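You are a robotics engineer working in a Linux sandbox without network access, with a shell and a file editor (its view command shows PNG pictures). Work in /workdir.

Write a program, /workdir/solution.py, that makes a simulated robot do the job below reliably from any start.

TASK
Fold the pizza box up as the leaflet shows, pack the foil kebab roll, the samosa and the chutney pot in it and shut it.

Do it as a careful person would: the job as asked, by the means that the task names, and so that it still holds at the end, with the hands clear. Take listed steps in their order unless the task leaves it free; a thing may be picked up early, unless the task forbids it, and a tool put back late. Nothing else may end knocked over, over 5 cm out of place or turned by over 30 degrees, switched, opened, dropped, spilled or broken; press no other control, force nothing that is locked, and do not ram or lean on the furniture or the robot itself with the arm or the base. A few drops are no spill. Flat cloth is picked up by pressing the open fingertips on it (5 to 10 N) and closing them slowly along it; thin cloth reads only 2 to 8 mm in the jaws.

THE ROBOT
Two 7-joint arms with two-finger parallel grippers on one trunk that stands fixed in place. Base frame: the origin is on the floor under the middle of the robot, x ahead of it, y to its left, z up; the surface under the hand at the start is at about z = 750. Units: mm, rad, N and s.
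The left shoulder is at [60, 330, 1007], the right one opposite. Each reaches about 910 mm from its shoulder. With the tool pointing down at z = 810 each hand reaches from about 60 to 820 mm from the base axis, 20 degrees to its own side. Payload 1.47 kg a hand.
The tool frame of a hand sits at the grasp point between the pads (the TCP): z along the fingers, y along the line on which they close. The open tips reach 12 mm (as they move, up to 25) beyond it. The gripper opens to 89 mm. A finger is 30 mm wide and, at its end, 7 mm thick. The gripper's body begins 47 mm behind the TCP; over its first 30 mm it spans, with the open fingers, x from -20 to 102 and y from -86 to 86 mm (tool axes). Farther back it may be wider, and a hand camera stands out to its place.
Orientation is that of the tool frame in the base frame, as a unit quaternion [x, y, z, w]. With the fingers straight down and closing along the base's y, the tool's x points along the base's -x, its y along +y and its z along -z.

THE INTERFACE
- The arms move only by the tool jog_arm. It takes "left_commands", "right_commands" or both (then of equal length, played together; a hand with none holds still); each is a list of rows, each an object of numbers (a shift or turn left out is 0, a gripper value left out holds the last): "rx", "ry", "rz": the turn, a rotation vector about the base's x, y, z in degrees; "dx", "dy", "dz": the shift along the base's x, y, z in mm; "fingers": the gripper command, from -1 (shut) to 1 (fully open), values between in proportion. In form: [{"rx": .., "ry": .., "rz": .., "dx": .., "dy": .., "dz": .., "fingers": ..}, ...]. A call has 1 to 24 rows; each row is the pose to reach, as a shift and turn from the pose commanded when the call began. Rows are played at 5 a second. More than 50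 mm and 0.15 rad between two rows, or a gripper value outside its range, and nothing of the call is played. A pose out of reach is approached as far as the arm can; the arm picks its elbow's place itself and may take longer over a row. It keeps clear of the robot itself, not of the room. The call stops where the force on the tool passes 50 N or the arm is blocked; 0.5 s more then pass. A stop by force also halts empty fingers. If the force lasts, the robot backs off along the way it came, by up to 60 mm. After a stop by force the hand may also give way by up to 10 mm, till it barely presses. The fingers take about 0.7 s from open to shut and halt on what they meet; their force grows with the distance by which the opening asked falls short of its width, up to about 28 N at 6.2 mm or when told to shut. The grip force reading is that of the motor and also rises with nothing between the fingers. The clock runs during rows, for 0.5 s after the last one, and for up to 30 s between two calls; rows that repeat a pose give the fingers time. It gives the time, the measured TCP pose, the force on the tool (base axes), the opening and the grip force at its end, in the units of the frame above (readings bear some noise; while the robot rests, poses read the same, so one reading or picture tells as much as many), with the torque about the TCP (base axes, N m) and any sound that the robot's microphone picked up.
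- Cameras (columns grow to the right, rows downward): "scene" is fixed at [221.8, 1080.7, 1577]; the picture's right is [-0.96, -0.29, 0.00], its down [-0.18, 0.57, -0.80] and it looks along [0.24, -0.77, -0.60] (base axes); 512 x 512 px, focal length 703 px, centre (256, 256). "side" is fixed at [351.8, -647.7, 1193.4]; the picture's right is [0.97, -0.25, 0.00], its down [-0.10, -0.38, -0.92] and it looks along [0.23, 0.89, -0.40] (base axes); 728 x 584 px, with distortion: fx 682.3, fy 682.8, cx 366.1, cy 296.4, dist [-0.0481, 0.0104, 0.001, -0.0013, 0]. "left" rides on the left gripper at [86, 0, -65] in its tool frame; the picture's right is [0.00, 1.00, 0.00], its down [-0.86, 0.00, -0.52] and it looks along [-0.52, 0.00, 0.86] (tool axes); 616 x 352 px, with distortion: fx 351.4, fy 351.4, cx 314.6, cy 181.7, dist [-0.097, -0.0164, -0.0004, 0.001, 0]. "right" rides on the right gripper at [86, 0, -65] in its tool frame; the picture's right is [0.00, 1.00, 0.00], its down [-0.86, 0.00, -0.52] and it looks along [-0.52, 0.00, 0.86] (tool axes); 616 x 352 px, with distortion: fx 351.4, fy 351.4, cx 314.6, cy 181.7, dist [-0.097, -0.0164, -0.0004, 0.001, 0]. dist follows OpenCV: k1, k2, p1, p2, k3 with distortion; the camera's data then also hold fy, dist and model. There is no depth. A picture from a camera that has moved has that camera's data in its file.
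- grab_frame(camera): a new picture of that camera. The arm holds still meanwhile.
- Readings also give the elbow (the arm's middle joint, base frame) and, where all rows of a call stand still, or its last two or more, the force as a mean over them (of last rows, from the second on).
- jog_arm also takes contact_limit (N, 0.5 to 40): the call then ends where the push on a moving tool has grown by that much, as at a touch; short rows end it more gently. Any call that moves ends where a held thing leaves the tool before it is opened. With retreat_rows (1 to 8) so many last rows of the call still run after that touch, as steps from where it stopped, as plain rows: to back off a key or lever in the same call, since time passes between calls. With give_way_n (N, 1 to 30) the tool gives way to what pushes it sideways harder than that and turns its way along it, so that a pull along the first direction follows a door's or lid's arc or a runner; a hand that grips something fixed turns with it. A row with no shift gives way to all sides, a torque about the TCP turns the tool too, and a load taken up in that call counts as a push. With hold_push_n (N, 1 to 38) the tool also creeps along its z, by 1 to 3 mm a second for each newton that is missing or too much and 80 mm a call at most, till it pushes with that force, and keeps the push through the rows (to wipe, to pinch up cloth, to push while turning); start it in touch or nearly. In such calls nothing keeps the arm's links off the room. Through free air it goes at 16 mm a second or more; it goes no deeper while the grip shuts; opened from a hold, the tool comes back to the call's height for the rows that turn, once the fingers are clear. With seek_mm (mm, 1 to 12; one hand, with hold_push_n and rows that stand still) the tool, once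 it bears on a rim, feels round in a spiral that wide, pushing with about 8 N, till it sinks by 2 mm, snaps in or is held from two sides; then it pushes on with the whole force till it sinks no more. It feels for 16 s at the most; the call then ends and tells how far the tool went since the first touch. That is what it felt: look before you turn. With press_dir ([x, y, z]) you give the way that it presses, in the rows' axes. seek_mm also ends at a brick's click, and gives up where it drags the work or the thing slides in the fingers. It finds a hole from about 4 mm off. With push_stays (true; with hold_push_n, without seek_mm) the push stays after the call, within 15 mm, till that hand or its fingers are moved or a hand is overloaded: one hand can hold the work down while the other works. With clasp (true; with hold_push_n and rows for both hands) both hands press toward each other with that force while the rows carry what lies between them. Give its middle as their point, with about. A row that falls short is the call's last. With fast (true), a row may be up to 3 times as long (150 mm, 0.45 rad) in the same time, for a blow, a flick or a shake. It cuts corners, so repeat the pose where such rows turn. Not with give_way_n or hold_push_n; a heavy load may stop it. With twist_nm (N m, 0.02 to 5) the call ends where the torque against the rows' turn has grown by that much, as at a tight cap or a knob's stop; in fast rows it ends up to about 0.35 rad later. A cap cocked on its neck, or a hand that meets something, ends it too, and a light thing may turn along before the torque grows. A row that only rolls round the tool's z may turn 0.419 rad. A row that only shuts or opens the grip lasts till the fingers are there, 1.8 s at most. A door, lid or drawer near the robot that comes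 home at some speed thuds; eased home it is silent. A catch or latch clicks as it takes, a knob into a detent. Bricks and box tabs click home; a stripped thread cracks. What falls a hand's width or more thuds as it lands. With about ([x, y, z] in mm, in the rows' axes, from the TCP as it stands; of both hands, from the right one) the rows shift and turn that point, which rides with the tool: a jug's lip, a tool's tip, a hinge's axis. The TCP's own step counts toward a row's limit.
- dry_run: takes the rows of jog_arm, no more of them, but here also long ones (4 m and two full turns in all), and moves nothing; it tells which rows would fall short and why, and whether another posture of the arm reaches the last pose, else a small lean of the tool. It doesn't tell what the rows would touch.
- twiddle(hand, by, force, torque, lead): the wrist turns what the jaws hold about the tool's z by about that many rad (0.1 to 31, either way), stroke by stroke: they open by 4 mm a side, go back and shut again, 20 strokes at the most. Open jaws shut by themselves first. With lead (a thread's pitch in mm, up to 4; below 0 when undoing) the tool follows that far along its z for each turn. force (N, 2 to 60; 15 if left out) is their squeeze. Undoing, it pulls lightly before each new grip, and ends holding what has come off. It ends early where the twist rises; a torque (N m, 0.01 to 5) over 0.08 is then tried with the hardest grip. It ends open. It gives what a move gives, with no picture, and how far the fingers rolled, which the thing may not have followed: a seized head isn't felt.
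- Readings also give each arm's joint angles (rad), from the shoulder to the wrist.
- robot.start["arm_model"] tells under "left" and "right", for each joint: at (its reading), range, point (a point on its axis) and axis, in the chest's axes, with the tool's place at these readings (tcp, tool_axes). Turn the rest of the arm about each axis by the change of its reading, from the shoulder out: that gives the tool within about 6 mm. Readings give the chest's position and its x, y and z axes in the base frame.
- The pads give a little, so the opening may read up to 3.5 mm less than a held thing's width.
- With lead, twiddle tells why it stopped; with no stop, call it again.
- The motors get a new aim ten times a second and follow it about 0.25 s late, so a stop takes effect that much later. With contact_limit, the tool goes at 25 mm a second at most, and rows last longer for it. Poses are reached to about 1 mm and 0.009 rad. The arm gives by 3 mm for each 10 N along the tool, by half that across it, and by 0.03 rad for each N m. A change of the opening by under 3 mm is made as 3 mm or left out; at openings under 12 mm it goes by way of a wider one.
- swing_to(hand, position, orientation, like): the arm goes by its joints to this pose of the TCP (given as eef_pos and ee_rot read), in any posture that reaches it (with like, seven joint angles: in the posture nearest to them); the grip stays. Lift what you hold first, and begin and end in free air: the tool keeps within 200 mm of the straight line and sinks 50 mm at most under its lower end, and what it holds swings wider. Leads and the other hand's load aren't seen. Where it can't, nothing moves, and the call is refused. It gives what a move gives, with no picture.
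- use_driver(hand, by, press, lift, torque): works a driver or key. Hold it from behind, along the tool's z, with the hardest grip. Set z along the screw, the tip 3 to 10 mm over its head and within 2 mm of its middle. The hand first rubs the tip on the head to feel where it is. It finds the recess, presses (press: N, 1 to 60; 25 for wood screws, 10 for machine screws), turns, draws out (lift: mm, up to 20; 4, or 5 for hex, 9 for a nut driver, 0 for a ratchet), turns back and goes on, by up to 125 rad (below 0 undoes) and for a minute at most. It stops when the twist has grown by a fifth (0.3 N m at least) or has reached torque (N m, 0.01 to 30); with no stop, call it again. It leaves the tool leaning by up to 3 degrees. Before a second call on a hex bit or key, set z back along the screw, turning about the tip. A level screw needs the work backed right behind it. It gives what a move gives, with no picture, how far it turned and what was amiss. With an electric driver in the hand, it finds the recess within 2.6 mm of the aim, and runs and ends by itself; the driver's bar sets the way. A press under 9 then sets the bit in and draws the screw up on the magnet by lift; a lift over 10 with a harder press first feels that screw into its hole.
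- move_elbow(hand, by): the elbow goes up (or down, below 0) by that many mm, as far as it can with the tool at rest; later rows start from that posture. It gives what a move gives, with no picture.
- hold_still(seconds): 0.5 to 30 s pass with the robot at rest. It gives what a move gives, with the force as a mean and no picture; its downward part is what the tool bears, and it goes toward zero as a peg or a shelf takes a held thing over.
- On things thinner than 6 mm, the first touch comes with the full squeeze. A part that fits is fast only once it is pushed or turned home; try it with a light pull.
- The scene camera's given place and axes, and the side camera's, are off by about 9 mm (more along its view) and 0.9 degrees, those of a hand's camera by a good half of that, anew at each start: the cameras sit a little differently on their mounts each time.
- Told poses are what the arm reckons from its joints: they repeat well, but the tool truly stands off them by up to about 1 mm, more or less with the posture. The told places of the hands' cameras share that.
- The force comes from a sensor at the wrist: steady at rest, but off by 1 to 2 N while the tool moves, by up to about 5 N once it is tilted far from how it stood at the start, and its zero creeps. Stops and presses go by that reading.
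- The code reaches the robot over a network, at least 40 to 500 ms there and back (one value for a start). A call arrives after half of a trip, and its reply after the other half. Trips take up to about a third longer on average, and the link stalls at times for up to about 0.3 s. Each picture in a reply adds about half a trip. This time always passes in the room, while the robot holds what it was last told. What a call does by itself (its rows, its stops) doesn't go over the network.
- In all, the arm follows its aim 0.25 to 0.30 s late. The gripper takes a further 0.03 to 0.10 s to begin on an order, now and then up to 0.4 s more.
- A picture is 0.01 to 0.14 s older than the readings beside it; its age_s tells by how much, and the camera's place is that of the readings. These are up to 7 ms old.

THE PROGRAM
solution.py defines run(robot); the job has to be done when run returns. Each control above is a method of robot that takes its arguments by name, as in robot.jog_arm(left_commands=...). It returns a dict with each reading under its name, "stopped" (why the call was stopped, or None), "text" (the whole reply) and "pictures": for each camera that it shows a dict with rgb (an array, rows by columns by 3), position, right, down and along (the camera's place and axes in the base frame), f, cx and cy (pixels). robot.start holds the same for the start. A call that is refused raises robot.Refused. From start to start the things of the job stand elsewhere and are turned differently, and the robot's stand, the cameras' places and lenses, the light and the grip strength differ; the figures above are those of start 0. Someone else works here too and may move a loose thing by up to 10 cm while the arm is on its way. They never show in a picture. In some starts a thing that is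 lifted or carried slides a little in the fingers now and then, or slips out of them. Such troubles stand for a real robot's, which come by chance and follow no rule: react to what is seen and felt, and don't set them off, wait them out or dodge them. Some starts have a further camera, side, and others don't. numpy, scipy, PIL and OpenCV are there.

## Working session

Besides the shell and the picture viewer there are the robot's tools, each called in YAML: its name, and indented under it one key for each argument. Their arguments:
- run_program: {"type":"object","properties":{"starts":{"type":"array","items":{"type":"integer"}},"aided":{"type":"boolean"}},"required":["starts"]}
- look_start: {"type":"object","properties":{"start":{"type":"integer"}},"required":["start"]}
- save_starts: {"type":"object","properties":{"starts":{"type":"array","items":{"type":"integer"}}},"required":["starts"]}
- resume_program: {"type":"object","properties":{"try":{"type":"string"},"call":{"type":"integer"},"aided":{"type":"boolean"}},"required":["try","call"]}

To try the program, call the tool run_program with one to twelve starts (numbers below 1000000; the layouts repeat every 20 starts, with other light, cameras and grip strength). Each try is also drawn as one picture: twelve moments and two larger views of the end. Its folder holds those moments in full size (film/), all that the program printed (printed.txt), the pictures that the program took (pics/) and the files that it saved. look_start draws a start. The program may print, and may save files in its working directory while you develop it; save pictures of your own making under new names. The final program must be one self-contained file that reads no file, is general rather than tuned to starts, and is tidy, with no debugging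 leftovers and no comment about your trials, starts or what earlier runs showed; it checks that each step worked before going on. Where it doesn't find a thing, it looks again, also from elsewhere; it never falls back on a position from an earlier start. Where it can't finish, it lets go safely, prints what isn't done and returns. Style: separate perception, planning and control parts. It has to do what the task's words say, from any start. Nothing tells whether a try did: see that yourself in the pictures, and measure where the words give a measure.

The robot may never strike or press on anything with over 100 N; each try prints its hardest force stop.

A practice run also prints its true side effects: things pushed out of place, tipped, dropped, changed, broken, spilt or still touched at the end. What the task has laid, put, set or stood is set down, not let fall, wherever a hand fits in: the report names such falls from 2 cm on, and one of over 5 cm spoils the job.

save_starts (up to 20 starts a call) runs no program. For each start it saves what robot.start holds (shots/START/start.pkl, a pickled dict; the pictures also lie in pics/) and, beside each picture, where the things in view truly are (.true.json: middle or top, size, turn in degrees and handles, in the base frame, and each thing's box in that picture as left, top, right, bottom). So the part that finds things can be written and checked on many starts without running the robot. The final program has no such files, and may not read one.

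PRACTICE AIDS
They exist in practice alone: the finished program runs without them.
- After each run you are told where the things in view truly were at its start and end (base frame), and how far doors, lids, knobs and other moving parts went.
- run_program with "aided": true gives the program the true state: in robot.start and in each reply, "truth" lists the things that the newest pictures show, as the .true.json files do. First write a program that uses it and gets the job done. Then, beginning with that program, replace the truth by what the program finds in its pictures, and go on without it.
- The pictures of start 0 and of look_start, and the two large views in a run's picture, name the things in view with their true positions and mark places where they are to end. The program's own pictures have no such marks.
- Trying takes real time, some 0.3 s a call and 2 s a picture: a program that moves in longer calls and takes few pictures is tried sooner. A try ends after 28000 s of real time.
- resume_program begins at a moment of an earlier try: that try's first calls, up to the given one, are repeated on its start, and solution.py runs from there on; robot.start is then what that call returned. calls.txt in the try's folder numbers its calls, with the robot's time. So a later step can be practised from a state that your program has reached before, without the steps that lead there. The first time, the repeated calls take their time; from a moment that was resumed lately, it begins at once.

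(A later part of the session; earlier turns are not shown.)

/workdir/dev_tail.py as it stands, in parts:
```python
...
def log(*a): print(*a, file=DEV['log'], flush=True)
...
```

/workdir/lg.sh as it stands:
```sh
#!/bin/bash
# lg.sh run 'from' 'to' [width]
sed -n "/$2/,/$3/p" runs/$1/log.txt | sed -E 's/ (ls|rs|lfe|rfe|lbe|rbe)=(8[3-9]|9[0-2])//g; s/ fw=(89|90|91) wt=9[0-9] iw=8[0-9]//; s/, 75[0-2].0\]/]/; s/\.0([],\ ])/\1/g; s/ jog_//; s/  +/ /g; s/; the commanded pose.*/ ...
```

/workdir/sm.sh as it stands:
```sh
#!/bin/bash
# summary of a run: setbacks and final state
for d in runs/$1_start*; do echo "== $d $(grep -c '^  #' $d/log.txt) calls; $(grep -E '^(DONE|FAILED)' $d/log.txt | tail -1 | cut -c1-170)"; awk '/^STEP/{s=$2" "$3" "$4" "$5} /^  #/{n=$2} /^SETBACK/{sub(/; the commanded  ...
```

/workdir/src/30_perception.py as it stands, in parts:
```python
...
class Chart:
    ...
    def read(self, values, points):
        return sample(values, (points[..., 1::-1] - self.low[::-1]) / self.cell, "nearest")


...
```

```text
Setback in the step 'shut the lid': stopped in row 5 (left hand): the arm was blocked (arm near the other arm); the commanded pose is now the measured one
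Setback in the step 'shut the lid': stopped in row 14 (left hand): the arm was blocked (arm near the other arm); the commanded pose is now the measured one
The box is packed and shut.

start 53: the program ran to its end; ended at 1107 s after 565 calls; force stops 0; side effects: none; picture: runs/071_start53/film.png
truly, at the start (base frame, mm): pizza box middle [527.0, 47.0, 751.0], turned 20.0 degrees; foil kebab roll middle [748.0, -9.0, 764.0], turned 103.0 degrees; pizza box inside top [526.0, 48.0, 753.0], turned 20.0 degrees; samosa middle [692.0, 252.0, 764.0], turned -146.0 degrees; chutney pot middle [742.0, -125.0, 764.0], turned 102.0 degrees; toothpick holder middle [429.0, -261.0, 764.0], turned -46.0 degrees; holder cap middle [404.0, -284.0, 764.0], turned -49.0 degrees; pizza box left front ear middle [457.0, -109.0, 751.0], turned to -0.0 degrees (shut 90.0, open 0.0); pizza box back wall middle [484.0, 163.0, 751.0], turned to 0.0 degrees (shut 90.0, open 0.0); pizza box lid middle [444.0, 274.0, 751.0], turned to 0.0 degrees (shut 90.0, open 0.0); pizza box left back ear middle [374.0, 122.0, 751.0], turned to 0.0 degrees (shut 90.0, open 0.0); pizza box left lid wing middle [341.0, 240.0, 751.0], turned to 0.0 degrees (shut 90.0, open 0.0); pizza box inner wall middle [589.0, -125.0, 751.0], turned to -0.0 degrees (shut 90.0, open 0.0); pizza box wall top middle [579.0, -97.0, 751.0], turned to -0.0 degrees (shut 90.0, open 0.0); peach saucer middle [595.0, -295.0, 761.0], turned -90.0 degrees; pizza box front wall middle [569.0, -69.0, 751.0], turned to -0.0 degrees (shut 90.0, open 0.0)
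truly, at the end (base frame, mm): pizza box middle [471.0, 4.0, 751.0], turned 12.0 degrees; foil kebab roll middle [506.0, 31.0, 767.0], turned 104.0 degrees; pizza box inside top [471.0, 6.0, 753.0], turned 12.0 degrees; samosa middle [428.0, 34.0, 767.0], turned 163.0 degrees; chutney pot middle [442.0, -27.0, 767.0], turned 79.0 degrees; holder cap middle [404.0, -284.0, 764.0], turned -49.0 degrees; toothpick holder middle [429.0, -261.0, 764.0], turned -46.0 degrees; pizza box left front ear middle [430.0, -101.0, 778.0], turned to 89.6 degrees (shut 90.0, open 0.0); pizza box wall top middle [491.0, -87.0, 804.0], turned to 93.6 degrees (shut 90.0, open 0.0); curry plate middle [446.0, -417.0, 764.0], turned -50.0 degrees; pizza box front wall middle [492.0, -91.0, 778.0], turned to 89.5 degrees (shut 90.0, open 0.0); pizza box inner wall middle [490.0, -84.0, 778.0], turned to 85.7 degrees (shut 90.0, open 0.0); pizza box lid flap middle [489.0, -76.0, 777.0], turned to 99.9 degrees (shut 90.0, open 0.0); jug lid middle [632.0, -502.0, 970.0], turned 28.0 degrees; pizza box left back ear middle [391.0, 82.0, 778.0], turned to 90.0 degrees (shut 90.0, open 0.0); pizza box left side middle [382.0, -16.0, 778.0], turned to 89.9 degrees (shut 90.0, open 0.0)
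truly, parts that move: pizza box left front ear turns from 90 (shut) to 0 (open) degrees: -0 at the start, -75.7 to 151.1 on the way, 89.6 at the end; pizza box back wall turns from 90 (shut) to 0 (open) degrees: 0 at the start, -0.1 to 90.5 on the way, 90.5 at the end; pizza box lid turns from 90 (shut) to 0 (open) degrees: 0 at the start, -1.1 to 91.5 on the way, 91.5 at the end; pizza box left back ear turns from 90 (shut) to 0 (open) degrees: 0 at the start, -75.7 to 155.2 on the way, 90 at the end; pizza box left lid wing turns from 90 (shut) to 0 (open) degrees: 0 at the start, -0.1 to 95.8 on the way, 88 at the end; pizza box inner wall turns from 90 (shut) to 0 (open) degrees: -0 at the start, -0 to 109.7 on the way, 85.7 at the end; pizza box wall top turns from 90 (shut) to 0 (open) degrees: -0 at the start, -0 to 98 on the way, 93.6 at the end; pizza box front wall turns from 90 (shut) to 0 (open) degrees: -0 at the start, -0.1 to 90.6 on the way, 89.5 at the end
The box is packed and shut.

start 55: the program ran to its end; ended at 1003 s after 561 calls; force stops 0; side effects: none; picture: runs/071_start55/film.png
truly, at the start (base frame, mm): pizza box middle [506.0, 89.0, 751.0], turned 8.0 degrees; foil kebab roll middle [718.0, 14.0, 764.0], turned -97.0 degrees; pizza box inside top [505.0, 91.0, 753.0], turned 8.0 degrees; samosa middle [740.0, 167.0, 764.0], turned -163.0 degrees; chutney pot middle [685.0, -120.0, 764.0], turned -36.0 degrees; toothpick holder middle [429.0, -211.0, 764.0], turned -46.0 degrees; peach saucer middle [595.0, -245.0, 761.0], turned -90.0 degrees; holder cap middle [404.0, -234.0, 764.0], turned -49.0 degrees; pizza box inner wall middle [532.0, -92.0, 751.0], turned to -0.0 degrees (shut 90.0, open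 0.0); jug lid middle [632.0, -452.0, 970.0], turned 28.0 degrees; pizza box back wall middle [488.0, 211.0, 751.0], turned to 0.0 degrees (shut 90.0, open 0.0); pizza box wall top middle [528.0, -63.0, 751.0], turned to -0.0 degrees (shut 90.0, open 0.0); pizza box left back ear middle [371.0, 193.0, 751.0], turned to 0.0 degrees (shut 90.0, open 0.0); curry plate middle [446.0, -367.0, 764.0], turned -50.0 degrees; pizza box front wall middle [523.0, -33.0, 751.0], turned to -0.0 degrees (shut 90.0, open 0.0); pizza box lid middle [471.0, 328.0, 751.0], turned to 0.0 degrees (shut 90.0, open 0.0)
truly, at the end (base frame, mm): pizza box middle [483.0, 33.0, 751.0], turned 21.0 degrees; foil kebab roll middle [514.0, 64.0, 767.0], turned -69.0 degrees; pizza box inside top [483.0, 35.0, 753.0], turned 21.0 degrees; samosa middle [435.0, 56.0, 767.0], turned 171.0 degrees; chutney pot middle [462.0, -3.0, 767.0], turned -106.0 degrees; holder cap middle [404.0, -234.0, 764.0], turned -49.0 degrees; toothpick holder middle [429.0, -211.0, 764.0], turned -46.0 degrees; curry plate middle [446.0, -367.0, 764.0], turned -50.0 degrees; jug lid middle [632.0, -452.0, 970.0], turned 28.0 degrees; pizza box left front ear middle [459.0, -76.0, 778.0], turned to 89.6 degrees (shut 90.0, open 0.0); pizza box back wall middle [449.0, 123.0, 778.0], turned to 90.5 degrees (shut 90.0, open 0.0); pizza box left back ear middle [392.0, 98.0, 778.0], turned to 90.0 degrees (shut 90.0, open 0.0); pizza box wall top middle [517.0, -54.0, 804.0], turned to 93.6 degrees (shut 90.0, open 0.0); pizza box right back ear middle [508.0, 142.0, 778.0], turned to 90.0 degrees (shut 90.0, open 0.0); pizza box left side middle [398.0, 1.0, 778.0], turned to 89.9 degrees (shut 90.0, open 0.0); pizza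 box left lid wing middle [401.0, 4.0, 780.0], turned to 88.1 degrees (shut 90.0, open 0.0)
truly, parts that move: pizza box inner wall turns from 90 (shut) to 0 (open) degrees: -0 at the start, -0 to 109 on the way, 85.6 at the end; pizza box back wall turns from 90 (shut) to 0 (open) degrees: 0 at the start, -0.3 to 90.5 on the way, 90.5 at the end; pizza box wall top turns from 90 (shut) to 0 (open) degrees: -0 at the start, -0 to 98 on the way, 93.6 at the end; pizza box left back ear turns from 90 (shut) to 0 (open) degrees: 0 at the start, -75.1 to 152.8 on the way, 90 at the end; pizza box front wall turns from 90 (shut) to 0 (open) degrees: -0 at the start, -0 to 90.5 on the way, 89.5 at the end; pizza box lid turns from 90 (shut) to 0 (open) degrees: 0 at the start, -1.1 to 91.5 on the way, 91.5 at the end; pizza box left front ear turns from 90 (shut) to 0 (open) degrees: -0 at the start, -75.1 to 148.3 on the way, 89.6 at the end; pizza box right front ear turns from 90 (shut) to 0 (open) degrees: -0 at the start, -75.7 to 150.9 on the way, 89.6 at the end
The box is packed and shut.

start 56: the program ran to its end; ended at 919 s after 555 calls; force stops 0; side effects: none; picture: runs/071_start56/film.png
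truly, at the start (base frame, mm): pizza box middle [477.0, -36.0, 751.0], turned 24.0 degrees; foil kebab roll middle [684.0, -3.0, 764.0], turned 77.0 degrees; pizza box inside top [476.0, -35.0, 753.0], turned 24.0 degrees; samosa middle [639.0, 243.0, 764.0], turned 158.0 degrees; chutney pot middle [695.0, -126.0, 764.0], turned -148.0 degrees; tumbler middle [630.0, 395.0, 796.0], turned -90.0 degrees; pizza box right lid wing middle [477.0, 231.0, 751.0], turned to 0.0 degrees (shut 90.0, open 0.0); pizza box right back ear middle [536.0, 124.0, 751.0], turned to 0.0 degrees (shut 90.0, open 0.0); pizza box left front ear middle [418.0, -196.0, 751.0], turned to -0.0 degrees (shut 90.0, open 0.0); toothpick holder middle [379.0, -261.0, 764.0], turned -46.0 degrees; mug middle [765.0, 375.0, 797.0], turned 110.0 degrees; holder cap middle [354.0, -284.0, 764.0], turned -49.0 degrees; pizza box front wall middle [527.0, -149.0, 751.0], turned to -0.0 degrees (shut 90.0, open 0.0); pizza box wall top middle [539.0, -176.0, 751.0], turned to -0.0 degrees (shut 90.0, open 0.0); pizza box left side middle [369.0, -84.0, 751.0], turned to 0.0 degrees (shut 90.0, open 0.0); pizza box inner wall middle [550.0, -203.0, 751.0], turned to -0.0 degrees (shut 90.0, open 0.0)
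truly, at the end (base frame, mm): pizza box middle [415.0, -46.0, 751.0], turned 9.0 degrees; foil kebab roll middle [449.0, -20.0, 767.0], turned 99.0 degrees; pizza box inside top [414.0, -45.0, 753.0], turned 9.0 degrees; samosa middle [378.0, -10.0, 767.0], turned -140.0 degrees; chutney pot middle [383.0, -74.0, 767.0], turned 102.0 degrees; holder cap middle [354.0, -284.0, 764.0], turned -49.0 degrees; toothpick holder middle [379.0, -261.0, 764.0], turned -46.0 degrees; pizza box wall top middle [430.0, -139.0, 804.0], turned to 93.5 degrees (shut 90.0, open 0.0); pizza box left front ear middle [368.0, -149.0, 778.0], turned to 89.6 degrees (shut 90.0, open 0.0); pizza box front wall middle [430.0, -142.0, 778.0], turned to 89.5 degrees (shut 90.0, open 0.0); pizza box inner wall middle [429.0, -135.0, 778.0], turned to 85.7 degrees (shut 90.0, open 0.0); pizza box lid flap middle [428.0, -128.0, 778.0], turned to 98.2 degrees (shut 90.0, open 0.0); curry plate middle [396.0, -417.0, 764.0], turned -50.0 degrees; jug lid middle [582.0, -502.0, 970.0], turned 28.0 degrees; pizza box left lid wing middle [328.0, -59.0, 781.0], turned to 88.0 degrees (shut 90.0, open 0.0); pizza box left side middle [324.0, -61.0, 778.0], turned to 89.6 degrees (shut 90.0, open 0.0)
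truly, parts that move: pizza box right lid wing turns from 90 (shut) to 0 (open) degrees: 0 at the start, 0 to 93.8 on the way, 88 at the end; pizza box right back ear turns from 90 (shut) to 0 (open) degrees: 0 at the start, -76 to 152.7 on the way, 90 at the end; pizza box left front ear turns from 90 (shut) to 0 (open) degrees: -0 at the start, -72.6 to 153 on the way, 89.6 at the end; pizza box front wall turns from 90 (shut) to 0 (open) degrees: -0 at the start, -0 to 90.5 on the way, 89.5 at the end; pizza box wall top turns from 90 (shut) to 0 (open) degrees: -0 at the start, -0 to 97.3 on the way, 93.5 at the end; pizza box left side turns from 90 (shut) to 0 (open) degrees: 0 at the start, 0 to 159.2 on the way, 89.6 at the end; pizza box inner wall turns from 90 (shut) to 0 (open) degrees: -0 at the start, -0 to 109.5 on the way, 85.7 at the end; pizza box right front ear turns from 90 (shut) to 0 (open) degrees: -0 at the start, -76.1 to 149.5 on the way, 89.6 at the end
The box is packed and shut.

start 57: the program ran to its end; ended at 866 s after 549 calls; force stops 0; side effects: none; picture: runs/071_start57/film.png
truly, at the start (base frame, mm): pizza box middle [481.0, 61.0, 751.0], turned 13.0 degrees; foil kebab roll middle [668.0, 46.0, 764.0], turned -98.0 degrees; pizza box inside top [481.0, 63.0, 753.0], turned 13.0 degrees; samosa middle [663.0, 188.0, 764.0], turned 109.0 degrees; chutney pot middle [646.0, -177.0, 764.0], turned 106.0 degrees; pizza box lid middle [427.0, 296.0, 751.0], turned to 0.0 degrees (shut 90.0, open 0.0); pizza box back wall middle [454.0, 181.0, 751.0], turned to 0.0 degrees (shut 90.0, open 0.0); pizza box right lid wing middle [532.0, 324.0, 751.0], turned to 0.0 degrees (shut 90.0, open 0.0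); pizza box right back ear middle [569.0, 207.0, 751.0], turned to 0.0 degrees (shut 90.0, open 0.0); pizza box left lid wing middle [321.0, 276.0, 751.0], turned to 0.0 degrees (shut 90.0, open 0.0); pizza box left back ear middle [339.0, 154.0, 751.0], turned to 0.0 degrees (shut 90.0, open 0.0); pizza box lid flap middle [402.0, 407.0, 751.0], turned to 0.0 degrees (shut 90.0, open 0.0); tumbler middle [630.0, 395.0, 796.0], turned -90.0 degrees; toothpick holder middle [379.0, -261.0, 764.0], turned -46.0 degrees; pizza box right side middle [596.0, 88.0, 751.0], turned to -0.0 degrees (shut 90.0, open 0.0); holder cap middle [354.0, -284.0, 764.0], turned -49.0 degrees
truly, at the end (base frame, mm): pizza box middle [414.0, -46.0, 751.0], turned 9.0 degrees; foil kebab roll middle [449.0, -20.0, 767.0], turned -81.0 degrees; pizza box inside top [414.0, -44.0, 753.0], turned 9.0 degrees; samosa middle [377.0, -10.0, 767.0], turned -141.0 degrees; chutney pot middle [383.0, -74.0, 767.0], turned 55.0 degrees; holder cap middle [354.0, -284.0, 764.0], turned -49.0 degrees; toothpick holder middle [379.0, -261.0, 764.0], turned -46.0 degrees; pizza box wall top middle [429.0, -138.0, 804.0], turned to 93.7 degrees (shut 90.0, open 0.0); pizza box left front ear middle [368.0, -148.0, 778.0], turned to 89.6 degrees (shut 90.0, open 0.0); pizza box front wall middle [430.0, -141.0, 778.0], turned to 89.5 degrees (shut 90.0, open 0.0); pizza box inner wall middle [428.0, -134.0, 778.0], turned to 85.5 degrees (shut 90.0, open 0.0); pizza box lid flap middle [427.0, -127.0, 777.0], turned to 98.9 degrees (shut 90.0, open 0.0); curry plate middle [396.0, -417.0, 764.0], turned -50.0 degrees; jug lid middle [582.0, -502.0, 970.0], turned 28.0 degrees; pizza box left lid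 wing middle [327.0, -58.0, 781.0], turned to 88.0 degrees (shut 90.0, open 0.0); pizza box left side middle [324.0, -60.0, 778.0], turned to 89.9 degrees (shut 90.0, open 0.0)
truly, parts that move: pizza box lid turns from 90 (shut) to 0 (open) degrees: 0 at the start, -1.4 to 91.2 on the way, 91.2 at the end; pizza box back wall turns from 90 (shut) to 0 (open) degrees: 0 at the start, -0.2 to 90.5 on the way, 90.5 at the end; pizza box right lid wing turns from 90 (shut) to 0 (open) degrees: 0 at the start, 0 to 96 on the way, 88 at the end; pizza box right back ear turns from 90 (shut) to 0 (open) degrees: 0 at the start, -75.9 to 151.2 on the way, 90 at the end; pizza box left lid wing turns from 90 (shut) to 0 (open) degrees: 0 at the start, 0 to 94.2 on the way, 88 at the end; pizza box left back ear turns from 90 (shut) to 0 (open) degrees: 0 at the start, -76.8 to 153.8 on the way, 89.5 at the end; pizza box lid flap turns from 90 (shut) to 0 (open) degrees: 0 at the start, 0 to 172 on the way, 98.9 at the end; pizza box right side turns from 90 (shut) to 0 (open) degrees: -0 at the start, -0 to 160.3 on the way, 89.8 at the end
The box is packed and shut.

start 58: the program ran to its end; ended at 1228 s after 632 calls; force stops 0; side effects: none; picture: runs/071_start58/film.png
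truly, at the start (base frame, mm): pizza box middle [582.0, -84.0, 751.0], turned 23.0 degrees; foil kebab roll middle [781.0, -116.0, 764.0], turned 100.0 degrees; pizza box inside top [582.0, -82.0, 753.0], turned 23.0 degrees; samosa middle [757.0, 78.0, 764.0], turned -158.0 degrees; chutney pot middle [788.0, -232.0, 764.0], turned -94.0 degrees; pizza box lid middle [489.0, 139.0, 751.0], turned to 0.0 degrees (shut 90.0, open 0.0); pizza box left lid wing middle [389.0, 101.0, 751.0], turned to 0.0 degrees (shut 90.0, open 0.0); toothpick holder middle [479.0, -311.0, 764.0], turned -46.0 degrees; holder cap middle [454.0, -334.0, 764.0], turned -49.0 degrees; pizza box back wall middle [535.0, 30.0, 751.0], turned to -0.0 degrees (shut 90.0, open 0.0); pizza box left back ear middle [426.0, -16.0, 751.0], turned to 0.0 degrees (shut 90.0, open 0.0); pizza box lid flap middle [446.0, 244.0, 751.0], turned to 0.0 degrees (shut 90.0, open 0.0); pizza box left front ear middle [521.0, -242.0, 751.0], turned to -0.0 degrees (shut 90.0, open 0.0); pizza box right lid wing middle [588.0, 184.0, 751.0], turned to 0.0 degrees (shut 90.0, open 0.0); pizza box left side middle [473.0, -129.0, 751.0], turned to 0.0 degrees (shut 90.0, open 0.0); pizza box right back ear middle [644.0, 75.0, 751.0], turned to 0.0 degrees (shut 90.0, open 0.0)
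truly, at the end (base frame, mm): pizza box middle [510.0, 65.0, 751.0], turned 9.0 degrees; foil kebab roll middle [549.0, 88.0, 767.0], turned 99.0 degrees; pizza box inside top [510.0, 67.0, 753.0], turned 9.0 degrees; samosa middle [462.0, 102.0, 767.0], turned 99.0 degrees; chutney pot middle [477.0, 33.0, 767.0], turned 155.0 degrees; holder cap middle [454.0, -334.0, 764.0], turned -49.0 degrees; toothpick holder middle [479.0, -311.0, 764.0], turned -46.0 degrees; pizza box left back ear middle [434.0, 147.0, 778.0], turned to 90.0 degrees (shut 90.0, open 0.0); pizza box back wall middle [495.0, 160.0, 778.0], turned to 90.5 degrees (shut 90.0, open 0.0); pizza box left front ear middle [463.0, -37.0, 778.0], turned to 89.6 degrees (shut 90.0, open 0.0); curry plate middle [496.0, -467.0, 764.0], turned -50.0 degrees; pizza box right back ear middle [557.0, 167.0, 778.0], turned to 90.0 degrees (shut 90.0, open 0.0); pizza box wall top middle [525.0, -27.0, 804.0], turned to 93.5 degrees (shut 90.0, open 0.0); pizza box left lid wing middle [423.0, 53.0, 781.0], turned to 88.0 degrees (shut 90.0, open 0.0); pizza box left side middle [420.0, 51.0, 778.0], turned to 89.8 degrees (shut 90.0, open 0.0); pizza box lid middle [509.0, 69.0, 802.0], turned to 91.3 degrees (shut 90.0, open 0.0)
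truly, parts that move: pizza box lid turns from 90 (shut) to 0 (open) degrees: 0 at the start, -1.5 to 91.3 on the way, 91.3 at the end; pizza box left lid wing turns from 90 (shut) to 0 (open) degrees: 0 at the start, -0.9 to 94.6 on the way, 88 at the end; pizza box back wall turns from 90 (shut) to 0 (open) degrees: -0 at the start, -0.3 to 90.5 on the way, 90.5 at the end; pizza box left back ear turns from 90 (shut) to 0 (open) degrees: 0 at the start, -73.4 to 150.3 on the way, 90 at the end; pizza box lid flap turns from 90 (shut) to 0 (open) degrees: 0 at the start, 0 to 170 on the way, 99.4 at the end; pizza box left front ear turns from 90 (shut) to 0 (open) degrees: -0 at the start, -73.4 to 152.9 on the way, 89.6 at the end; pizza box right lid wing turns from 90 (shut) to 0 (open) degrees: 0 at the start, 0 to 96.3 on the way, 88 at the end; pizza box left side turns from 90 (shut) to 0 (open) degrees: 0 at the start, 0 to 159.5 on the way, 89.8 at the end
Setback in the step 'fold the other side up': stopped in row 7 (left hand): the force on the tool changed by as much as was asked; the commanded pose now lies on the row's line, as far along as the tool got
The box is packed and shut.

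start 59: the program ran to its end; ended at 923 s after 583 calls; force stops 0; side effects: none; picture: runs/071_start59/film.png
truly, at the start (base frame, mm): pizza box middle [465.0, 43.0, 751.0], turned 25.0 degrees; foil kebab roll middle [687.0, 94.0, 764.0], turned -80.0 degrees; pizza box inside top [464.0, 44.0, 753.0], turned 25.0 degrees; samosa middle [615.0, 278.0, 764.0], turned 127.0 degrees; chutney pot middle [689.0, -121.0, 764.0], turned -179.0 degrees; toothpick holder middle [379.0, -211.0, 764.0], turned -46.0 degrees; tumbler middle [630.0, 445.0, 796.0], turned -90.0 degrees; pizza box left front ear middle [410.0, -118.0, 751.0], turned to -0.0 degrees (shut 90.0, open 0.0); pizza box inner wall middle [543.0, -122.0, 751.0], turned to -0.0 degrees (shut 90.0, open 0.0); pizza box wall top middle [530.0, -96.0, 751.0], turned to -0.0 degrees (shut 90.0, open 0.0); peach saucer middle [545.0, -245.0, 761.0], turned -90.0 degrees; pizza box right lid wing middle [458.0, 310.0, 751.0], turned to 0.0 degrees (shut 90.0, open 0.0); holder cap middle [354.0, -234.0, 764.0], turned -49.0 degrees; pizza box front wall middle [517.0, -69.0, 751.0], turned to -0.0 degrees (shut 90.0, open 0.0); pizza box right back ear middle [519.0, 204.0, 751.0], turned to 0.0 degrees (shut 90.0, open 0.0); mug middle [765.0, 425.0, 797.0], turned 110.0 degrees
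truly, at the end (base frame, mm): pizza box middle [420.0, -51.0, 751.0], turned 9.0 degrees; foil kebab roll middle [454.0, -24.0, 767.0], turned -81.0 degrees; pizza box inside top [420.0, -49.0, 753.0], turned 9.0 degrees; samosa middle [372.0, -11.0, 767.0], turned 99.0 degrees; chutney pot middle [388.0, -81.0, 767.0], turned -140.0 degrees; holder cap middle [354.0, -234.0, 764.0], turned -49.0 degrees; pizza box wall top middle [435.0, -143.0, 804.0], turned to 93.6 degrees (shut 90.0, open 0.0); toothpick holder middle [379.0, -211.0, 764.0], turned -46.0 degrees; pizza box left front ear middle [373.0, -153.0, 778.0], turned to 89.6 degrees (shut 90.0, open 0.0); jug lid middle [582.0, -452.0, 970.0], turned 28.0 degrees; curry plate middle [396.0, -367.0, 764.0], turned -50.0 degrees; pizza box front wall middle [435.0, -147.0, 778.0], turned to 89.5 degrees (shut 90.0, open 0.0); pizza box inner wall middle [434.0, -140.0, 778.0], turned to 85.6 degrees (shut 90.0, open 0.0); pizza box lid flap middle [433.0, -133.0, 777.0], turned to 98.3 degrees (shut 90.0, open 0.0); pizza box left lid wing middle [333.0, -63.0, 780.0], turned to 88.0 degrees (shut 90.0, open 0.0); pizza box left side middle [330.0, -65.0, 778.0], turned to 89.7 degrees (shut 90.0, open 0.0)
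truly, parts that move: pizza box left front ear turns from 90 (shut) to 0 (open) degrees: -0 at the start, -74.9 to 148.7 on the way, 89.6 at the end; pizza box inner wall turns from 90 (shut) to 0 (open) degrees: -0 at the start, -0 to 110.2 on the way, 85.6 at the end; pizza box wall top turns from 90 (shut) to 0 (open) degrees: -0 at the start, -0 to 97.9 on the way, 93.6 at the end; pizza box right lid wing turns from 90 (shut) to 0 (open) degrees: 0 at the start, 0 to 95.3 on the way, 88 at the end; pizza box front wall turns from 90 (shut) to 0 (open) degrees: -0 at the start, -0.1 to 90.5 on the way, 89.5 at the end; pizza box right back ear turns from 90 (shut) to 0 (open) degrees: 0 at the start, -75.5 to 152.3 on the way, 90 at the end; pizza box left side turns from 90 (shut) to 0 (open) degrees: 0 at the start, 0 to 160 on the way, 89.7 at the end; pizza box right front ear turns from 90 (shut) to 0 (open) degrees: -0 at the start, -75.5 to 151.1 on the way, 89.6 at the end
The box is packed and shut.
```

```bash
cd /workdir; ./sm.sh 071
```

```text
== runs/071_start40 512 calls; DONE shut the lid [[475.0, 18.0, 751.0] 4.0 ls=90 rs=90 lfe=90 rfe=90 lbe=90 rbe=90 fw=90 wt=94 iw=86 bw=90 l=91 lf=99 llw=88 rlw=88]
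   #454 pack the samosa call: the samosa is not in the fingers  [pack, transfer, carry_along, carry, tighten]
== runs/071_start41 487 calls; FAILED shut the lid [[377.0, -29.0, 751.0] 12.0 ls=90 rs=90 lfe=90 rfe=90 lbe=85 rbe=87 fw=90 wt=94 iw=86 bw=27 l=-1 lf=98 llw=47 rlw=50]
   #518 shut the lid call: stopped in row 14 (left hand): the arm was blocked (arm near the other arm)[2038, 1916, 1950, 1148, 1125] [shut_lid, swing_lid_over, move_both, play]
   #538 shut the lid call: stopped in row 14 (left hand): the arm was blocked (arm near the other arm)[2038, 1916, 1950, 1148, 1125] [shut_lid, swing_lid_over, move_both, play]
   #558 shut the lid call: stopped in row 14 (left hand): the arm was blocked (arm near the other arm)[2038, 1916, 1950, 1148, 1125] [shut_lid, swing_lid_over, move_both, play]
== runs/071_start42 537 calls; DONE shut the lid [[485.0, 33.0, 751.0] 20.0 ls=90 rs=90 lfe=90 rfe=90 lbe=90 rbe=90 fw=90 wt=94 iw=86 bw=90 l=91 lf=100 llw=88 rlw=88]
   #438 pack the foil kebab: the foil kebab roll is not in the fingers  [pack, transfer, carry_along, carry, tighten]
   #502 pack the samosa call: the samosa is not in the fingers  [pack, transfer, carry_along, carry, tighten]
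== runs/071_start45 486 calls; DONE shut the lid [[514.0, 65.0, 751.0] 11.0 ls=90 rs=90 lfe=90 rfe=90 lbe=90 rbe=90 fw=90 wt=94 iw=86 bw=90 l=92 lf=100 llw=88 rlw=88]
== runs/071_start49 531 calls; DONE shut the lid [[511.0, 59.0, 751.0] 9.0 ls=90 rs=90 lfe=90 rfe=90 lbe=90 rbe=90 fw=90 wt=94 iw=86 bw=90 l=91 lf=99 llw=88 rlw=88]
   #40 fold one side up: the left hand fell short of its aim  [fold_first_side, fold_flap, push_over, go]
   #74 fold one side up: the left hand fell short of its aim  [fold_first_side, fold_flap, push_over, go]
== runs/071_start51 620 calls; DONE shut the lid [[394.0, 18.0, 751.0] 25.0 ls=90 rs=90 lfe=90 rfe=90 lbe=91 rbe=90 fw=90 wt=94 iw=86 bw=90 l=92 lf=100 llw=88 rlw=88]
   #89 fold the other side: the right hand fell short of its aim  [fold_second_side, fold_flap, push_over, go]
   #115 fold the other side: the card is not in the fingers  [fold_second_side, fold_flap, settle_box, take_by_wall, grip_card]
   #500 pack the foil kebab: the foil kebab roll is not in the fingers  [pack, transfer, pick, tighten]
   #531 pack the foil kebab: the foil kebab roll is not in the fingers  [pack, transfer, pick, tighten]
   #658 shut the lid call: stopped in row 5 (left hand): the arm was blocked (arm near the other arm)[2038, 1916, 1953, 1148, 1125] [shut_lid, swing_lid_over, move_both, play]
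   #682 shut the lid call: stopped in row 14 (left hand): the arm was blocked (arm near the other arm)[2038, 1916, 1950, 1148, 1125] [shut_lid, swing_lid_over, move_both, play]
== runs/071_start53 489 calls; DONE shut the lid [[471.0, 4.0, 751.0] 12.0 ls=90 rs=90 lfe=90 rfe=90 lbe=90 rbe=90 fw=90 wt=94 iw=86 bw=90 l=92 lf=100 llw=88 rlw=88]
== runs/071_start55 487 calls; DONE shut the lid [[483.0, 33.0, 751.0] 21.0 ls=90 rs=90 lfe=90 rfe=90 lbe=90 rbe=90 fw=90 wt=94 iw=86 bw=90 l=92 lf=100 llw=88 rlw=88]
== runs/071_start56 482 calls; DONE shut the lid [[415.0, -46.0, 751.0] 9.0 ls=90 rs=90 lfe=90 rfe=90 lbe=90 rbe=90 fw=90 wt=94 iw=86 bw=90 l=91 lf=98 llw=88 rlw=88]
== runs/071_start57 476 calls; DONE shut the lid [[414.0, -46.0, 751.0] 9.0 ls=90 rs=90 lfe=90 rfe=90 lbe=90 rbe=90 fw=90 wt=94 iw=86 bw=90 l=91 lf=99 llw=88 rlw=88]
== runs/071_start58 547 calls; DONE shut the lid [[510.0, 65.0, 751.0] 9.0 ls=90 rs=90 lfe=90 rfe=90 lbe=90 rbe=90 fw=90 wt=94 iw=86 bw=90 l=91 lf=99 llw=88 rlw=88]
   #77 fold the other side: stopped in row 7 (left hand): the force on the tool changed by as much as was asked[2038, 1723, 1735, 1358, 1158, 1151, 1148, 1125] [fold_second_side, fold_flap, lower, lower]
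== runs/071_start59 510 calls; DONE shut the lid [[420.0, -51.0, 751.0] 9.0 ls=90 rs=90 lfe=90 rfe=90 lbe=90 rbe=90 fw=90 wt=94 iw=86 bw=90 l=92 lf=98 llw=88 rlw=88]
```

```bash
cd /workdir && ./lg.sh 071_start51 'STEP pack the foil' 'STEP pack the samosa' 400 | sed -E 's/ bw=.*rlw=[0-9]+//' | grep -v "swin\|FIT" | cut -c1-170 | head -70
```

```text
STEP pack the foil kebab roll call 470 cpu 25
 # 471 960.6 r [445.4 51.1 938.7] F[ 0.4 -0.4 -0.1] g0.0/19.9 [[460, 28] 0]
 # 475 967.1 l [371. 27.6 943.9] F[0.5 0.5 0. ] g35.9/0 [[460, 28] 0]
 # 476 968.7 l [369.7 24.1 884.1] F[0.5 0.2 0.5] g35.9/0 [[460, 28] 0]
 # 477 973.4 l [369.5 24.9 793.4] F[0.6 0.1 0.2] g35.9/0 [[460, 28] 0]
 # 478 974.9 l [369.7 24.9 793.6] F[1.1 0.3 0. ] g2.9/24.6 [[461, 28] 1]
 # 479 978 l [309.7 -17.7 793.6] F[0.4 0.3 0. ] g2.9/24.6 [[393, 21] 24]
 # 480 979.3 l [309.6 -17.7 793.7] F[0.6 0.3 0. ] g30.0/0 [[393, 22] 24]
 # 481 981 l [309.3 -17.1 944.1] F[ 0.9 0.5 -0.1] g30.0/0 [[393, 22] 24]
 # 482 982.3 l [309.2 -17.4 944.2] F[0.4 0.1 0. ] g0.0/23.1 [[393, 22] 24]
FOOD 66 foil kebab roll s=0.76 [636.5 43. ] 90 ([636, 44, 764], 90, 0)
 # 486 988.2 l [623.2 48.7 838.3] F[1.3 0.1 0.6] g58.3/0.1 [[393, 22] 24]
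FOOD 67 foil kebab roll s=0.73 [634.5 45.5] 90 ([636, 44, 764], 90, 0)
 # 488 991 l [621.6 54.1 836.7] F[0.8 0.3 0. ] g58.0/0.1 [[393, 22] 24]
 # 489 993.9 l [631.2 49.2 787.2] F[0.6 0.4 0.1] g58.0/0.1 [[393, 22] 24]
 # 490 995.5 l [631.7 48.6 783.1] F[1. 0.4 0.2] g39.1/0.1 [[393, 22] 24]
 # 491 996.8 l [632.1 48.4 783.8] F[0.7 0.5 1.4] g35.9/1.5 [[393, 22] 24]
 # 492 998 l [631.8 48.4 783.9] F[-0.1 0.2 1.2] g32.9/2.4 [[393, 22] 24] stopped in row 1 (left hand): the held thing left the tool
 # 493 999 l [631.5 47.6 783.4] F[1. 1.1 1.1] g32.5/1.7 [[393, 22] 24]
 # 494 1000.7 l [630.5 47.1 783.5] F[0.2 0.2 0.9] g30.0/1.1 [[393, 22] 24] stopped in row 1 (left hand): the held thing left the tool
 # 495 1001.5 l [630.3 47.2 783.3] F[ 0.4 0.4 -0.1] g30.0/1.2 [[393, 22] 24] stopped in row 1 (left hand): the held thing left the tool
 # 496 1002.6 l [631.4 47.6 783.4] F[ 0.5 0.1 -0.1] g30.0/0.7 [[393, 22] 24]
 # 497 1004.5 l [630.8 47.4 783.4] F[0.9 0.4 0.1] g27.6/0.4 [[393, 22] 24] stopped in row 1 (left hand): the held thing left the tool
 # 498 1005.6 l [630.7 47.4 783.4] F[0.6 0.1 0.2] g27.6/0.8 [[393, 22] 24]
 # 499 1007.3 l [630.7 47.5 783.5] F[0.4 0.9 0.8] g23.9/2.3 [[393, 22] 24] stopped in row 1 (left hand): the held thing left the tool
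 # 500 1008.4 l [630.7 47.5 783.5] F[1. 0.3 0.1] g23.9/2 [[393, 22] 24]
SETBACK the foil kebab roll is not in the fingers line [2038, 1858, 1874, 1576, 1567] ['logged', 'pack', 'transfer', 'pick', 'tighten']
 # 501 1009.7 l [630.6 47.5 783.4] F[0.7 0.4 0.1] g38.0/0.1 [[393, 22] 24]
 # 502 1011 l [630.7 47.5 783.5] F[0.8 0.4 0.1] g52.1/0.1 [[393, 22] 24]
 # 503 1012.7 l [630.6 47.5 938.9] F[ 0.7 0.8 -0.7] g52.1/0.1 [[393, 22] 24]
 # 505 1017.3 l [ 329.4 330.1 1079.8] F[0.6 0.3 0.2] g0.0/23 r [ 330.2 -270.2 1080. ] F[ 0.5 -0.1 -0.1] g0.0/19.6 [[393, 22] 24]
FOOD 73 foil kebab roll s=0.51 [639. 41.5] 90 ([636, 42, 764], 90, 0)
FOOD 73 samosa s=0.77 [634. 169.] 105 ([635, 178, 764], -11, 0)
FOOD 73 chutney pot s=0.64 [596.5 -63.5] 0 ([596, -63, 764], -40, 0)
FOOD 74 foil kebab roll s=0.61 [636. 40.] 90 ([636, 42, 764], 90, 0)
 # 521 1049.8 l [622.4 47.5 836.4] F[0.6 0.3 0.1] g58.3/0.1 [[393, 22] 24]
FOOD 75 foil kebab roll s=0.60 [634. 44.] 90 ([636, 42, 764], 90, 0)
 # 523 1051.7 l [620.1 51. 836.1] F[0.6 0.4 0.1] g58.3/0 [[393, 22] 24]
 # 524 1054.6 l [629.5 46.6 787. ] F[ 0.8 0.3 -0.1] g58.3/0 [[393, 22] 24]
 # 525 1055.7 l [630.9 46. 783.3] F[ 0.8 0.3 -0.2] g39.1/0.1 [[393, 22] 24]
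 # 526 1056.8 l [630.3 46.3 783.4] F[0.6 0.5 0. ] g36.5/0 [[393, 22] 24]
 # 527 1058.4 l [630.4 46.3 783.4] F[1.1 0.3 0.2] g33.2/0.6 [[393, 22] 24]
 # 528 1059.5 l [630.4 46.3 783.5] F[1.2 0.2 0.3] g30.4/0.2 [[393, 22] 24]
 # 529 1061.1 l [630.2 46.2 783.7] F[0.4 0.4 0.3] g25.6/1.3 [[393, 22] 24]
 # 530 1062.7 l [630.4 46.4 783.8] F[1. 0.4 0.4] g33.2/0.4 [[393, 22] 24] stopped in row 1 (left hand): the held thing left the tool
 # 531 1063.9 l [630.5 46.2 783.9] F[1. 0.4 1.5] g23.6/2.6 [[393, 22] 24]
SETBACK the foil kebab roll is not in the fingers line [2038, 1858, 1874, 1576, 1567] ['logged', 'pack', 'transfer', 'pick', 'tighten']
 # 532 1065.2 l [630.4 46.2 783.2] F[0.6 0.6 0. ] g37.6/0.1 [[393, 22] 24]
 # 533 1066.5 l [630.5 46.2 783.4] F[ 0.6 0.4 -0.1] g51.7/0.1 [[393, 22] 24]
 # 534 1068.3 l [629.8 46. 940. ] F[ 0.7 0.9 -0.4] g51.7/0.1 [[393, 22] 24]
 # 536 1072.9 l [ 330.3 330.2 1079.6] F[0.6 0.3 0.3] g0.0/22.6 r [ 330.2 -270. 1080. ] F[ 0.7 -0.3 -0.1] g0.0/20.3 [[393, 22] 24]
FOOD 81 foil kebab roll s=0.51 [636.5 41.5] 90 ([636, 42, 764], 90, 0)
FOOD 81 samosa s=0.78 [634. 169.] 105 ([635, 178, 764], -11, 0)
FOOD 81 chutney pot s=0.63 [596.5 -63.5] 0 ([596, -63, 764], -40, 0)
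FOOD 82 foil kebab roll s=0.62 [636.5 40. ] 90 ([636, 42, 764], 90, 0)
 # 552 1105.1 l [622.8 47. 836. ] F[0.6 0.6 0.1] g58.3/0.1 [[393, 22] 24]
FOOD 83 foil kebab roll s=0.24 [609. 33.5] 176 ([572, 71, 764], 92, 0)
 # 554 1107.3 l [621.8 47.3 940.5] F[ 0.6 0.6 -0.3] g58.3/0.1 [[393, 22] 24]
 # 555 1109 l [622.1 47. 940.5] F[ 0.5 0.6 -0.3] g0.0/21.4 r [ 330.3 -269.9 1080.1] F[ 0.5 -0.2 0. ] g0.0/20 [[393, 22] 24]
FOOD 84 foil kebab roll s=0.67 [572. 70.] 90 ([572, 71, 764], 92, 0)
 # 558 1112.1 l [622.5 46.9 939.5] F[ 0.8 0.5 -0.1] g0.0/21.1 [[393, 22] 24]
FOOD 85 foil kebab roll s=0.60 [572. 70.] 90 ([572, 71, 764], 92, 0)
 # 561 1116 l [559.2 75.7 837.2] F[0.5 0.4 0.1] g58.0/0.1 [[393, 22] 24]
FOOD 86 foil kebab roll s=0.62 [573. 71.] 92 ([572, 71, 764], 92, 0)
 # 563 1118 l [559.4 77.5 836.3] F[0.5 0.8 0.1] g58.0/0.1 [[393, 22] 24]
 # 564 1120.9 l [569. 72.2 787.3] F[0.6 0.4 0.1] g58.0/0.1 [[393, 22] 24]
 # 565 1122.5 l [569.8 72.3 783.6] F[0.5 0.4 0.2] g39.1/0 [[393, 22] 24]
 # 566 1124.1 l [569.7 72.3 783.6] F[0.5 0.4 0. ] g35.9/0 [[393, 22] 24]
 # 567 1125.2 l [569.7 72.3 783.6] F[0.4 0.5 0. ] g33.2/0 [[393, 22] 24]
 # 568 1126.8 l [569.8 72.3 783.6] F[0.5 0.6 0.1] g30.0/0.1 [[393, 22] 24]
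```

```bash
cd /workdir && grep -n -A32 "^class Kind" src/30_perception.py | head -70; grep -n -A6 "^KINDS" src/30_perception.py; cat > t23.py <<'EOF'
import re,glob,sys
for food in ('foil','samosa','chutney'):
  print(food)
  for d in sorted(sum((glob.glob(f'runs/{r}_start*') for r in sys.argv[1:]),[])):
    L=open(d+'/log.txt').read()
    m=re.search(r'STEP pack the %s.*?\n(DONE|FAILED)'%food,L,re.S)
    if not m: continue
    out=[]; on=False
    for l in m[0].split('\n'):
        if l.startswith('SETBACK'): out.append('||'); on=False
        k=re.search(r'(jog_|hold) (\w) \[\s*\S+\s+\S+\s+([\d.]+)\s*\] F\[(.*?)\] g([\d.]+)/([\d.]+)',l)
        if not k: continue
        z,g,s=float(k[3]),float(k[5]),float(k[6])
        if z<790 and g>15 and (on or g<{'foil':45,'samosa':60,'chutney':62}[food]) : on=True
        if on and g>15:
            t=f"{g:.0f}/{s:.1f}"+('^' if z>800 else '')+('!' if 'left the' in l else '')
            out.append(t)
    print(d[5:8],d[14:],' '.join(out[:17]))
EOF
python3 t23.py 071 064
```

```text
foil
064 21 39/0.4 36/1.1 32/2.6 30/3.5 31/3.8 31/4.1^ 31/3.7^ 31/3.9^ 31/3.8^ 31/4.3 31/4.3 31/3.5 31/3.8 31/3.5 31/3.8 30/4.0 48/0.1
064 34 39/0.1 36/0.6 33/1.9 31/4.0 31/3.8 31/3.1^ 31/3.6^ 31/3.3^ 31/3.7^ 31/3.9 31/3.5 31/3.6 31/3.7 31/4.0 31/3.7 31/3.5 48/0.1
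071 40 40/0.4 37/1.5 34/1.9 31/2.7 31/3.0 31/3.0^ 31/3.2^ 31/3.1^ 31/2.5^ 31/3.2 31/3.4 31/3.6 31/2.6 31/3.1 31/3.0 31/4.3 48/0.1
071 41 39/0.0 36/0.2! 36/0.4 34/3.4! 33/1.5 32/4.8! 31/3.3 31/2.9 31/2.8^ 31/2.8^ 31/2.7^ 31/2.9^ 31/2.3 31/2.3 31/2.9 31/3.0 31/2.7
071 42 39/0.5 37/1.4 33/1.1! 33/1.6 31/3.5 31/2.3 31/2.8^ 30/0.1^! 27/0.1^ 24/0.0^ || 39/0.1 36/0.5 29/13.5 33/0.9! 31/1.4 28/4.4
071 45 40/1.5 36/2.4 34/4.0 33/1.0^! 31/3.3^ 31/3.7^ 31/3.1^ 31/3.9^ 31/3.5^ 31/3.3^ 31/3.1^ 31/3.8^ 48/0.2^ 48/0.0^ 48/0.0^ 48/0.0^
071 49 39/0.0 36/2.0 34/3.5 33/1.9! 30/4.3 30/4.6 30/3.6^ 30/4.6^ 30/3.8^ 30/4.7^ 30/4.4^ 30/4.5 30/4.5 30/4.4 48/0.1 48/0.0^ 48/0.0^
071 51 39/0.1 36/1.5 33/2.4! 32/1.7 30/1.1! 30/1.2! 30/0.7 28/0.4! 28/0.8 24/2.3! 24/2.0 || 38/0.1 52/0.1 52/0.1^ 58/0.1^ 58/0.0^
071 53 39/0.5 37/1.3 34/2.3! 33/1.6 31/3.1 31/3.9 31/3.5^ 31/4.4^ 31/4.3^ 31/3.9^ 31/3.6^ 31/4.5 31/4.2 31/3.7 31/3.9 31/3.5 31/4.1
071 55 39/0.1 37/0.6 34/1.7! 34/1.8 30/3.3 30/3.1 30/2.8^ 30/2.5^ 30/3.7^ 30/3.3^ 30/3.7 30/2.9 30/3.3 30/2.8 30/3.2 30/3.3 30/3.5
071 56 40/1.1 36/1.3 32/1.8 31/4.1 31/3.3 31/3.4^ 31/3.8^ 31/4.1^ 31/4.1^ 31/3.6 31/3.1 31/2.7 31/3.6 31/3.4 31/4.0 31/3.8 48/0.1
071 57 40/0.5 36/1.0 33/2.0! 33/1.5 31/3.4 31/4.1 31/3.4^ 31/3.4^ 31/3.5^ 31/3.1^ 31/3.2 31/3.2 31/3.6 31/3.4 31/3.7 31/3.8 31/3.1
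071 58 39/0.1 37/0.8 34/3.1 33/1.1! 32/2.5 30/5.6 30/5.5 30/6.2^ 30/5.9^ 30/6.2^ 30/5.9^ 30/6.0 30/5.8 30/5.6 30/5.9 48/0.2 48/0.1^
071 59 40/0.1 36/0.1! 37/2.0 33/2.0! 33/1.5 31/3.0 31/2.9 31/3.1^ 31/2.5^ 31/3.1^ 31/2.7^ 31/2.7 31/3.2 31/3.2 31/3.3 31/3.1 31/2.9
samosa
064 21 55/0.0 52/0.1 49/0.3 47/4.7 47/4.6 47/4.4^ 47/4.8^ 47/4.3^ 47/4.5 47/4.2 47/4.6 47/4.4 47/4.4 47/4.7 47/4.6 47/4.7 61/0.1
064 34 56/0.1 52/0.1 49/0.1 47/3.1 46/0.0! 43/0.1 40/0.1 || 56/0.0 53/0.2 49/0.3 48/3.0 47/3.4 47/2.7^ 47/2.8^ 47/3.2^ 47/2.6
071 40 56/0.0 52/0.1 49/0.3 47/2.6 47/2.7 47/2.6^ 46/0.1^! 43/0.0^ 40/0.1^ || 55/0.1 52/0.0 49/0.3 47/1.9 46/5.7 46/5.8 46/6.4^
071 41 56/0.0 53/0.0 49/0.2 48/0.0 46/8.6 46/9.1 46/9.3^ 46/8.8^ 46/8.9^ 46/8.7 46/8.9 46/8.9 46/8.7 46/9.0 46/9.6 46/8.6 46/8.5
071 42 55/0.1 52/0.0 49/0.1 47/3.0 47/3.6 46/0.0^! 43/0.0^ 40/0.0^ || 55/0.0 52/0.0 49/0.4 48/2.8 48/2.7 48/2.7^ 48/2.6^ 48/2.0^
071 45 55/0.1 52/0.0 49/0.6 47/3.1 47/2.1 47/2.8^ 47/2.4^ 47/2.2^ 47/2.1^ 47/2.2 47/2.7 47/2.2 47/2.1 47/2.1 47/2.2 47/3.2 61/0.0
071 49 55/0.1 52/0.1 49/0.1 55/0.7 46/9.6 46/9.6 46/9.0^ 46/10.1^ 46/9.5^ 46/9.3 46/9.5 46/9.3 46/9.2 46/9.3 46/9.6 46/9.0 46/9.6
071 51 55/0.1 52/0.0 49/0.5 47/3.8 47/3.4 47/4.0^ 47/4.0^ 47/4.3^ 47/3.3 47/4.0 47/3.6 47/3.8 47/3.5 47/3.2 47/3.4 47/4.2 61/0.0
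071 53 55/0.0 52/0.1 49/0.0 48/3.0 48/3.3 47/2.0^ 48/2.2^ 48/2.9^ 48/2.6 48/2.2 48/2.0 48/1.8 48/2.2 48/2.9 48/2.5 48/2.8 61/0.1
071 55 55/0.0 52/0.0 49/0.0 48/0.4! 47/3.5 47/3.2 47/3.6^ 47/3.8^ 47/3.7^ 47/4.0 47/3.7 47/3.8 47/4.0 47/3.7 47/3.4 47/3.8 47/3.8
071 56 55/0.1 52/0.0 49/0.1 47/4.8 47/4.4 47/4.4^ 47/4.2^ 47/4.3^ 47/4.4^ 47/4.3 47/4.5 47/4.5 47/4.4 47/5.1 47/4.5 47/4.7 61/0.1
071 57 55/0.0 52/0.2 49/0.1 48/2.7 48/2.3 48/2.5^ 48/2.9^ 48/2.6^ 48/2.6 48/2.5 48/1.9 48/2.5 48/2.8 48/2.7 47/2.4 48/3.3 61/0.0
071 58 55/0.2 52/0.1 49/0.0 48/2.5 48/1.9 48/1.8^ 48/2.5^ 48/2.1^ 48/2.1 48/2.2 48/2.1 48/1.9 47/2.1 47/2.2 47/2.5 47/2.9 61/0.0
071 59 55/0.2 52/0.0 50/0.2 46/6.4 47/3.1! 47/3.0 47/2.7^ 47/3.4^ 47/3.0^ 47/2.8 47/2.2 47/3.5 47/3.0 47/3.1 47/3.4 47/3.0 47/3.8
chutney
064 21 58/0.0 55/0.0 52/0.2 50/2.3 50/17.2 50/17.1 50/17.3^ 50/17.4^ 50/17.2^ 50/17.2 50/17.2 50/16.8 50/17.2 50/17.4 50/16.7 50/17.1 50/16.7
064 34 59/0.1 56/0.0 52/0.1 50/3.0! 50/2.8! 50/2.8! 50/3.1 50/17.6 50/18.0 50/17.8^ 50/16.7^ 50/17.3^ 50/17.0 50/17.1 50/17.6 50/17.1 50/17.0
071 40 58/0.1 55/0.0 52/0.1 51/2.5! 51/16.9! 51/2.1! 51/22.8 51/2.4! 51/17.3 51/16.8 51/17.1^ 51/17.0^ 51/17.7^ 51/17.0 51/17.1 51/16.6 51/17.7
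071 41 58/0.0 55/0.0 52/0.1 50/1.6 50/19.0 50/19.2 50/18.6^ 50/18.9^ 50/19.1^ 50/18.9 50/18.9 50/18.6 50/19.2 50/18.7 50/18.8 50/18.9 50/19.5
071 42 59/0.0 55/0.0 52/0.1 59/0.4 51/17.3 51/16.9 51/17.0^ 51/16.5^ 51/16.9^ 51/17.1 51/16.8 51/16.6 51/17.1 51/17.4 51/16.7 51/17.5 51/16.8
071 45 58/0.1 55/0.1 52/0.0 51/0.1 50/16.6 50/16.4 50/16.6^ 50/16.8^ 50/16.9^ 50/16.4 50/16.7 50/16.7 50/16.7 50/16.2 50/16.9 50/16.7 50/17.4
071 49 58/0.0 55/0.0 52/0.3 50/26.7 50/2.2! 50/17.1 50/17.0 50/17.7^ 50/16.7^ 50/17.3^ 50/17.6 50/16.6 50/17.7 50/17.4 63/0.1 63/0.0^ 63/0.0^
071 51 59/0.0 55/0.1 52/0.0 59/0.0 50/17.6 50/17.0 50/17.2^ 50/17.2^ 50/17.4^ 50/17.1 50/17.2 50/17.0 50/17.2 50/17.2 50/17.0 50/17.4 50/17.1
071 53 58/0.1 55/0.1 52/0.1 50/1.7 50/17.2 50/17.0 50/17.0^ 50/17.2^ 50/17.0^ 50/16.6 50/17.0 50/16.5 50/17.2 50/17.4 50/17.4 50/17.5 50/17.2
071 55 58/0.0 55/0.0 52/0.1 50/1.9 50/16.9 50/17.1 50/16.9^ 50/17.4^ 50/17.9^ 50/16.9 50/17.1 50/17.3 50/17.1 50/17.6 50/17.3 50/17.8 50/17.5
071 56 58/0.0 55/0.0 52/0.0 50/1.8 50/17.3 50/16.6 50/17.7^ 50/17.1^ 50/16.7^ 50/17.1^ 50/16.9 50/17.0 50/16.7 50/17.3 50/16.8 50/16.7 50/16.7
071 57 58/0.1 55/0.0 52/0.1 50/26.7 51/7.3! 51/16.5 51/16.2 51/16.4^ 51/17.0^ 51/16.6^ 51/16.3 51/16.4 51/16.1 51/17.1 63/0.0 63/0.1^ 63/0.1^
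071 58 59/0.0 56/0.1 52/0.0 50/2.4 50/18.4 50/18.9 50/18.7^ 50/19.2^ 50/19.3^ 50/18.8^ 50/19.2 50/19.3 50/19.3 50/19.1 50/19.1 50/19.1 50/18.4
071 59 58/0.1 55/0.0 52/0.1 50/2.2 50/19.2 50/19.2 50/19.4^ 50/19.2^ 50/19.3^ 50/18.5 50/19.3 50/19.0 50/18.0 50/19.1 50/19.1 50/18.6 50/19.3
```

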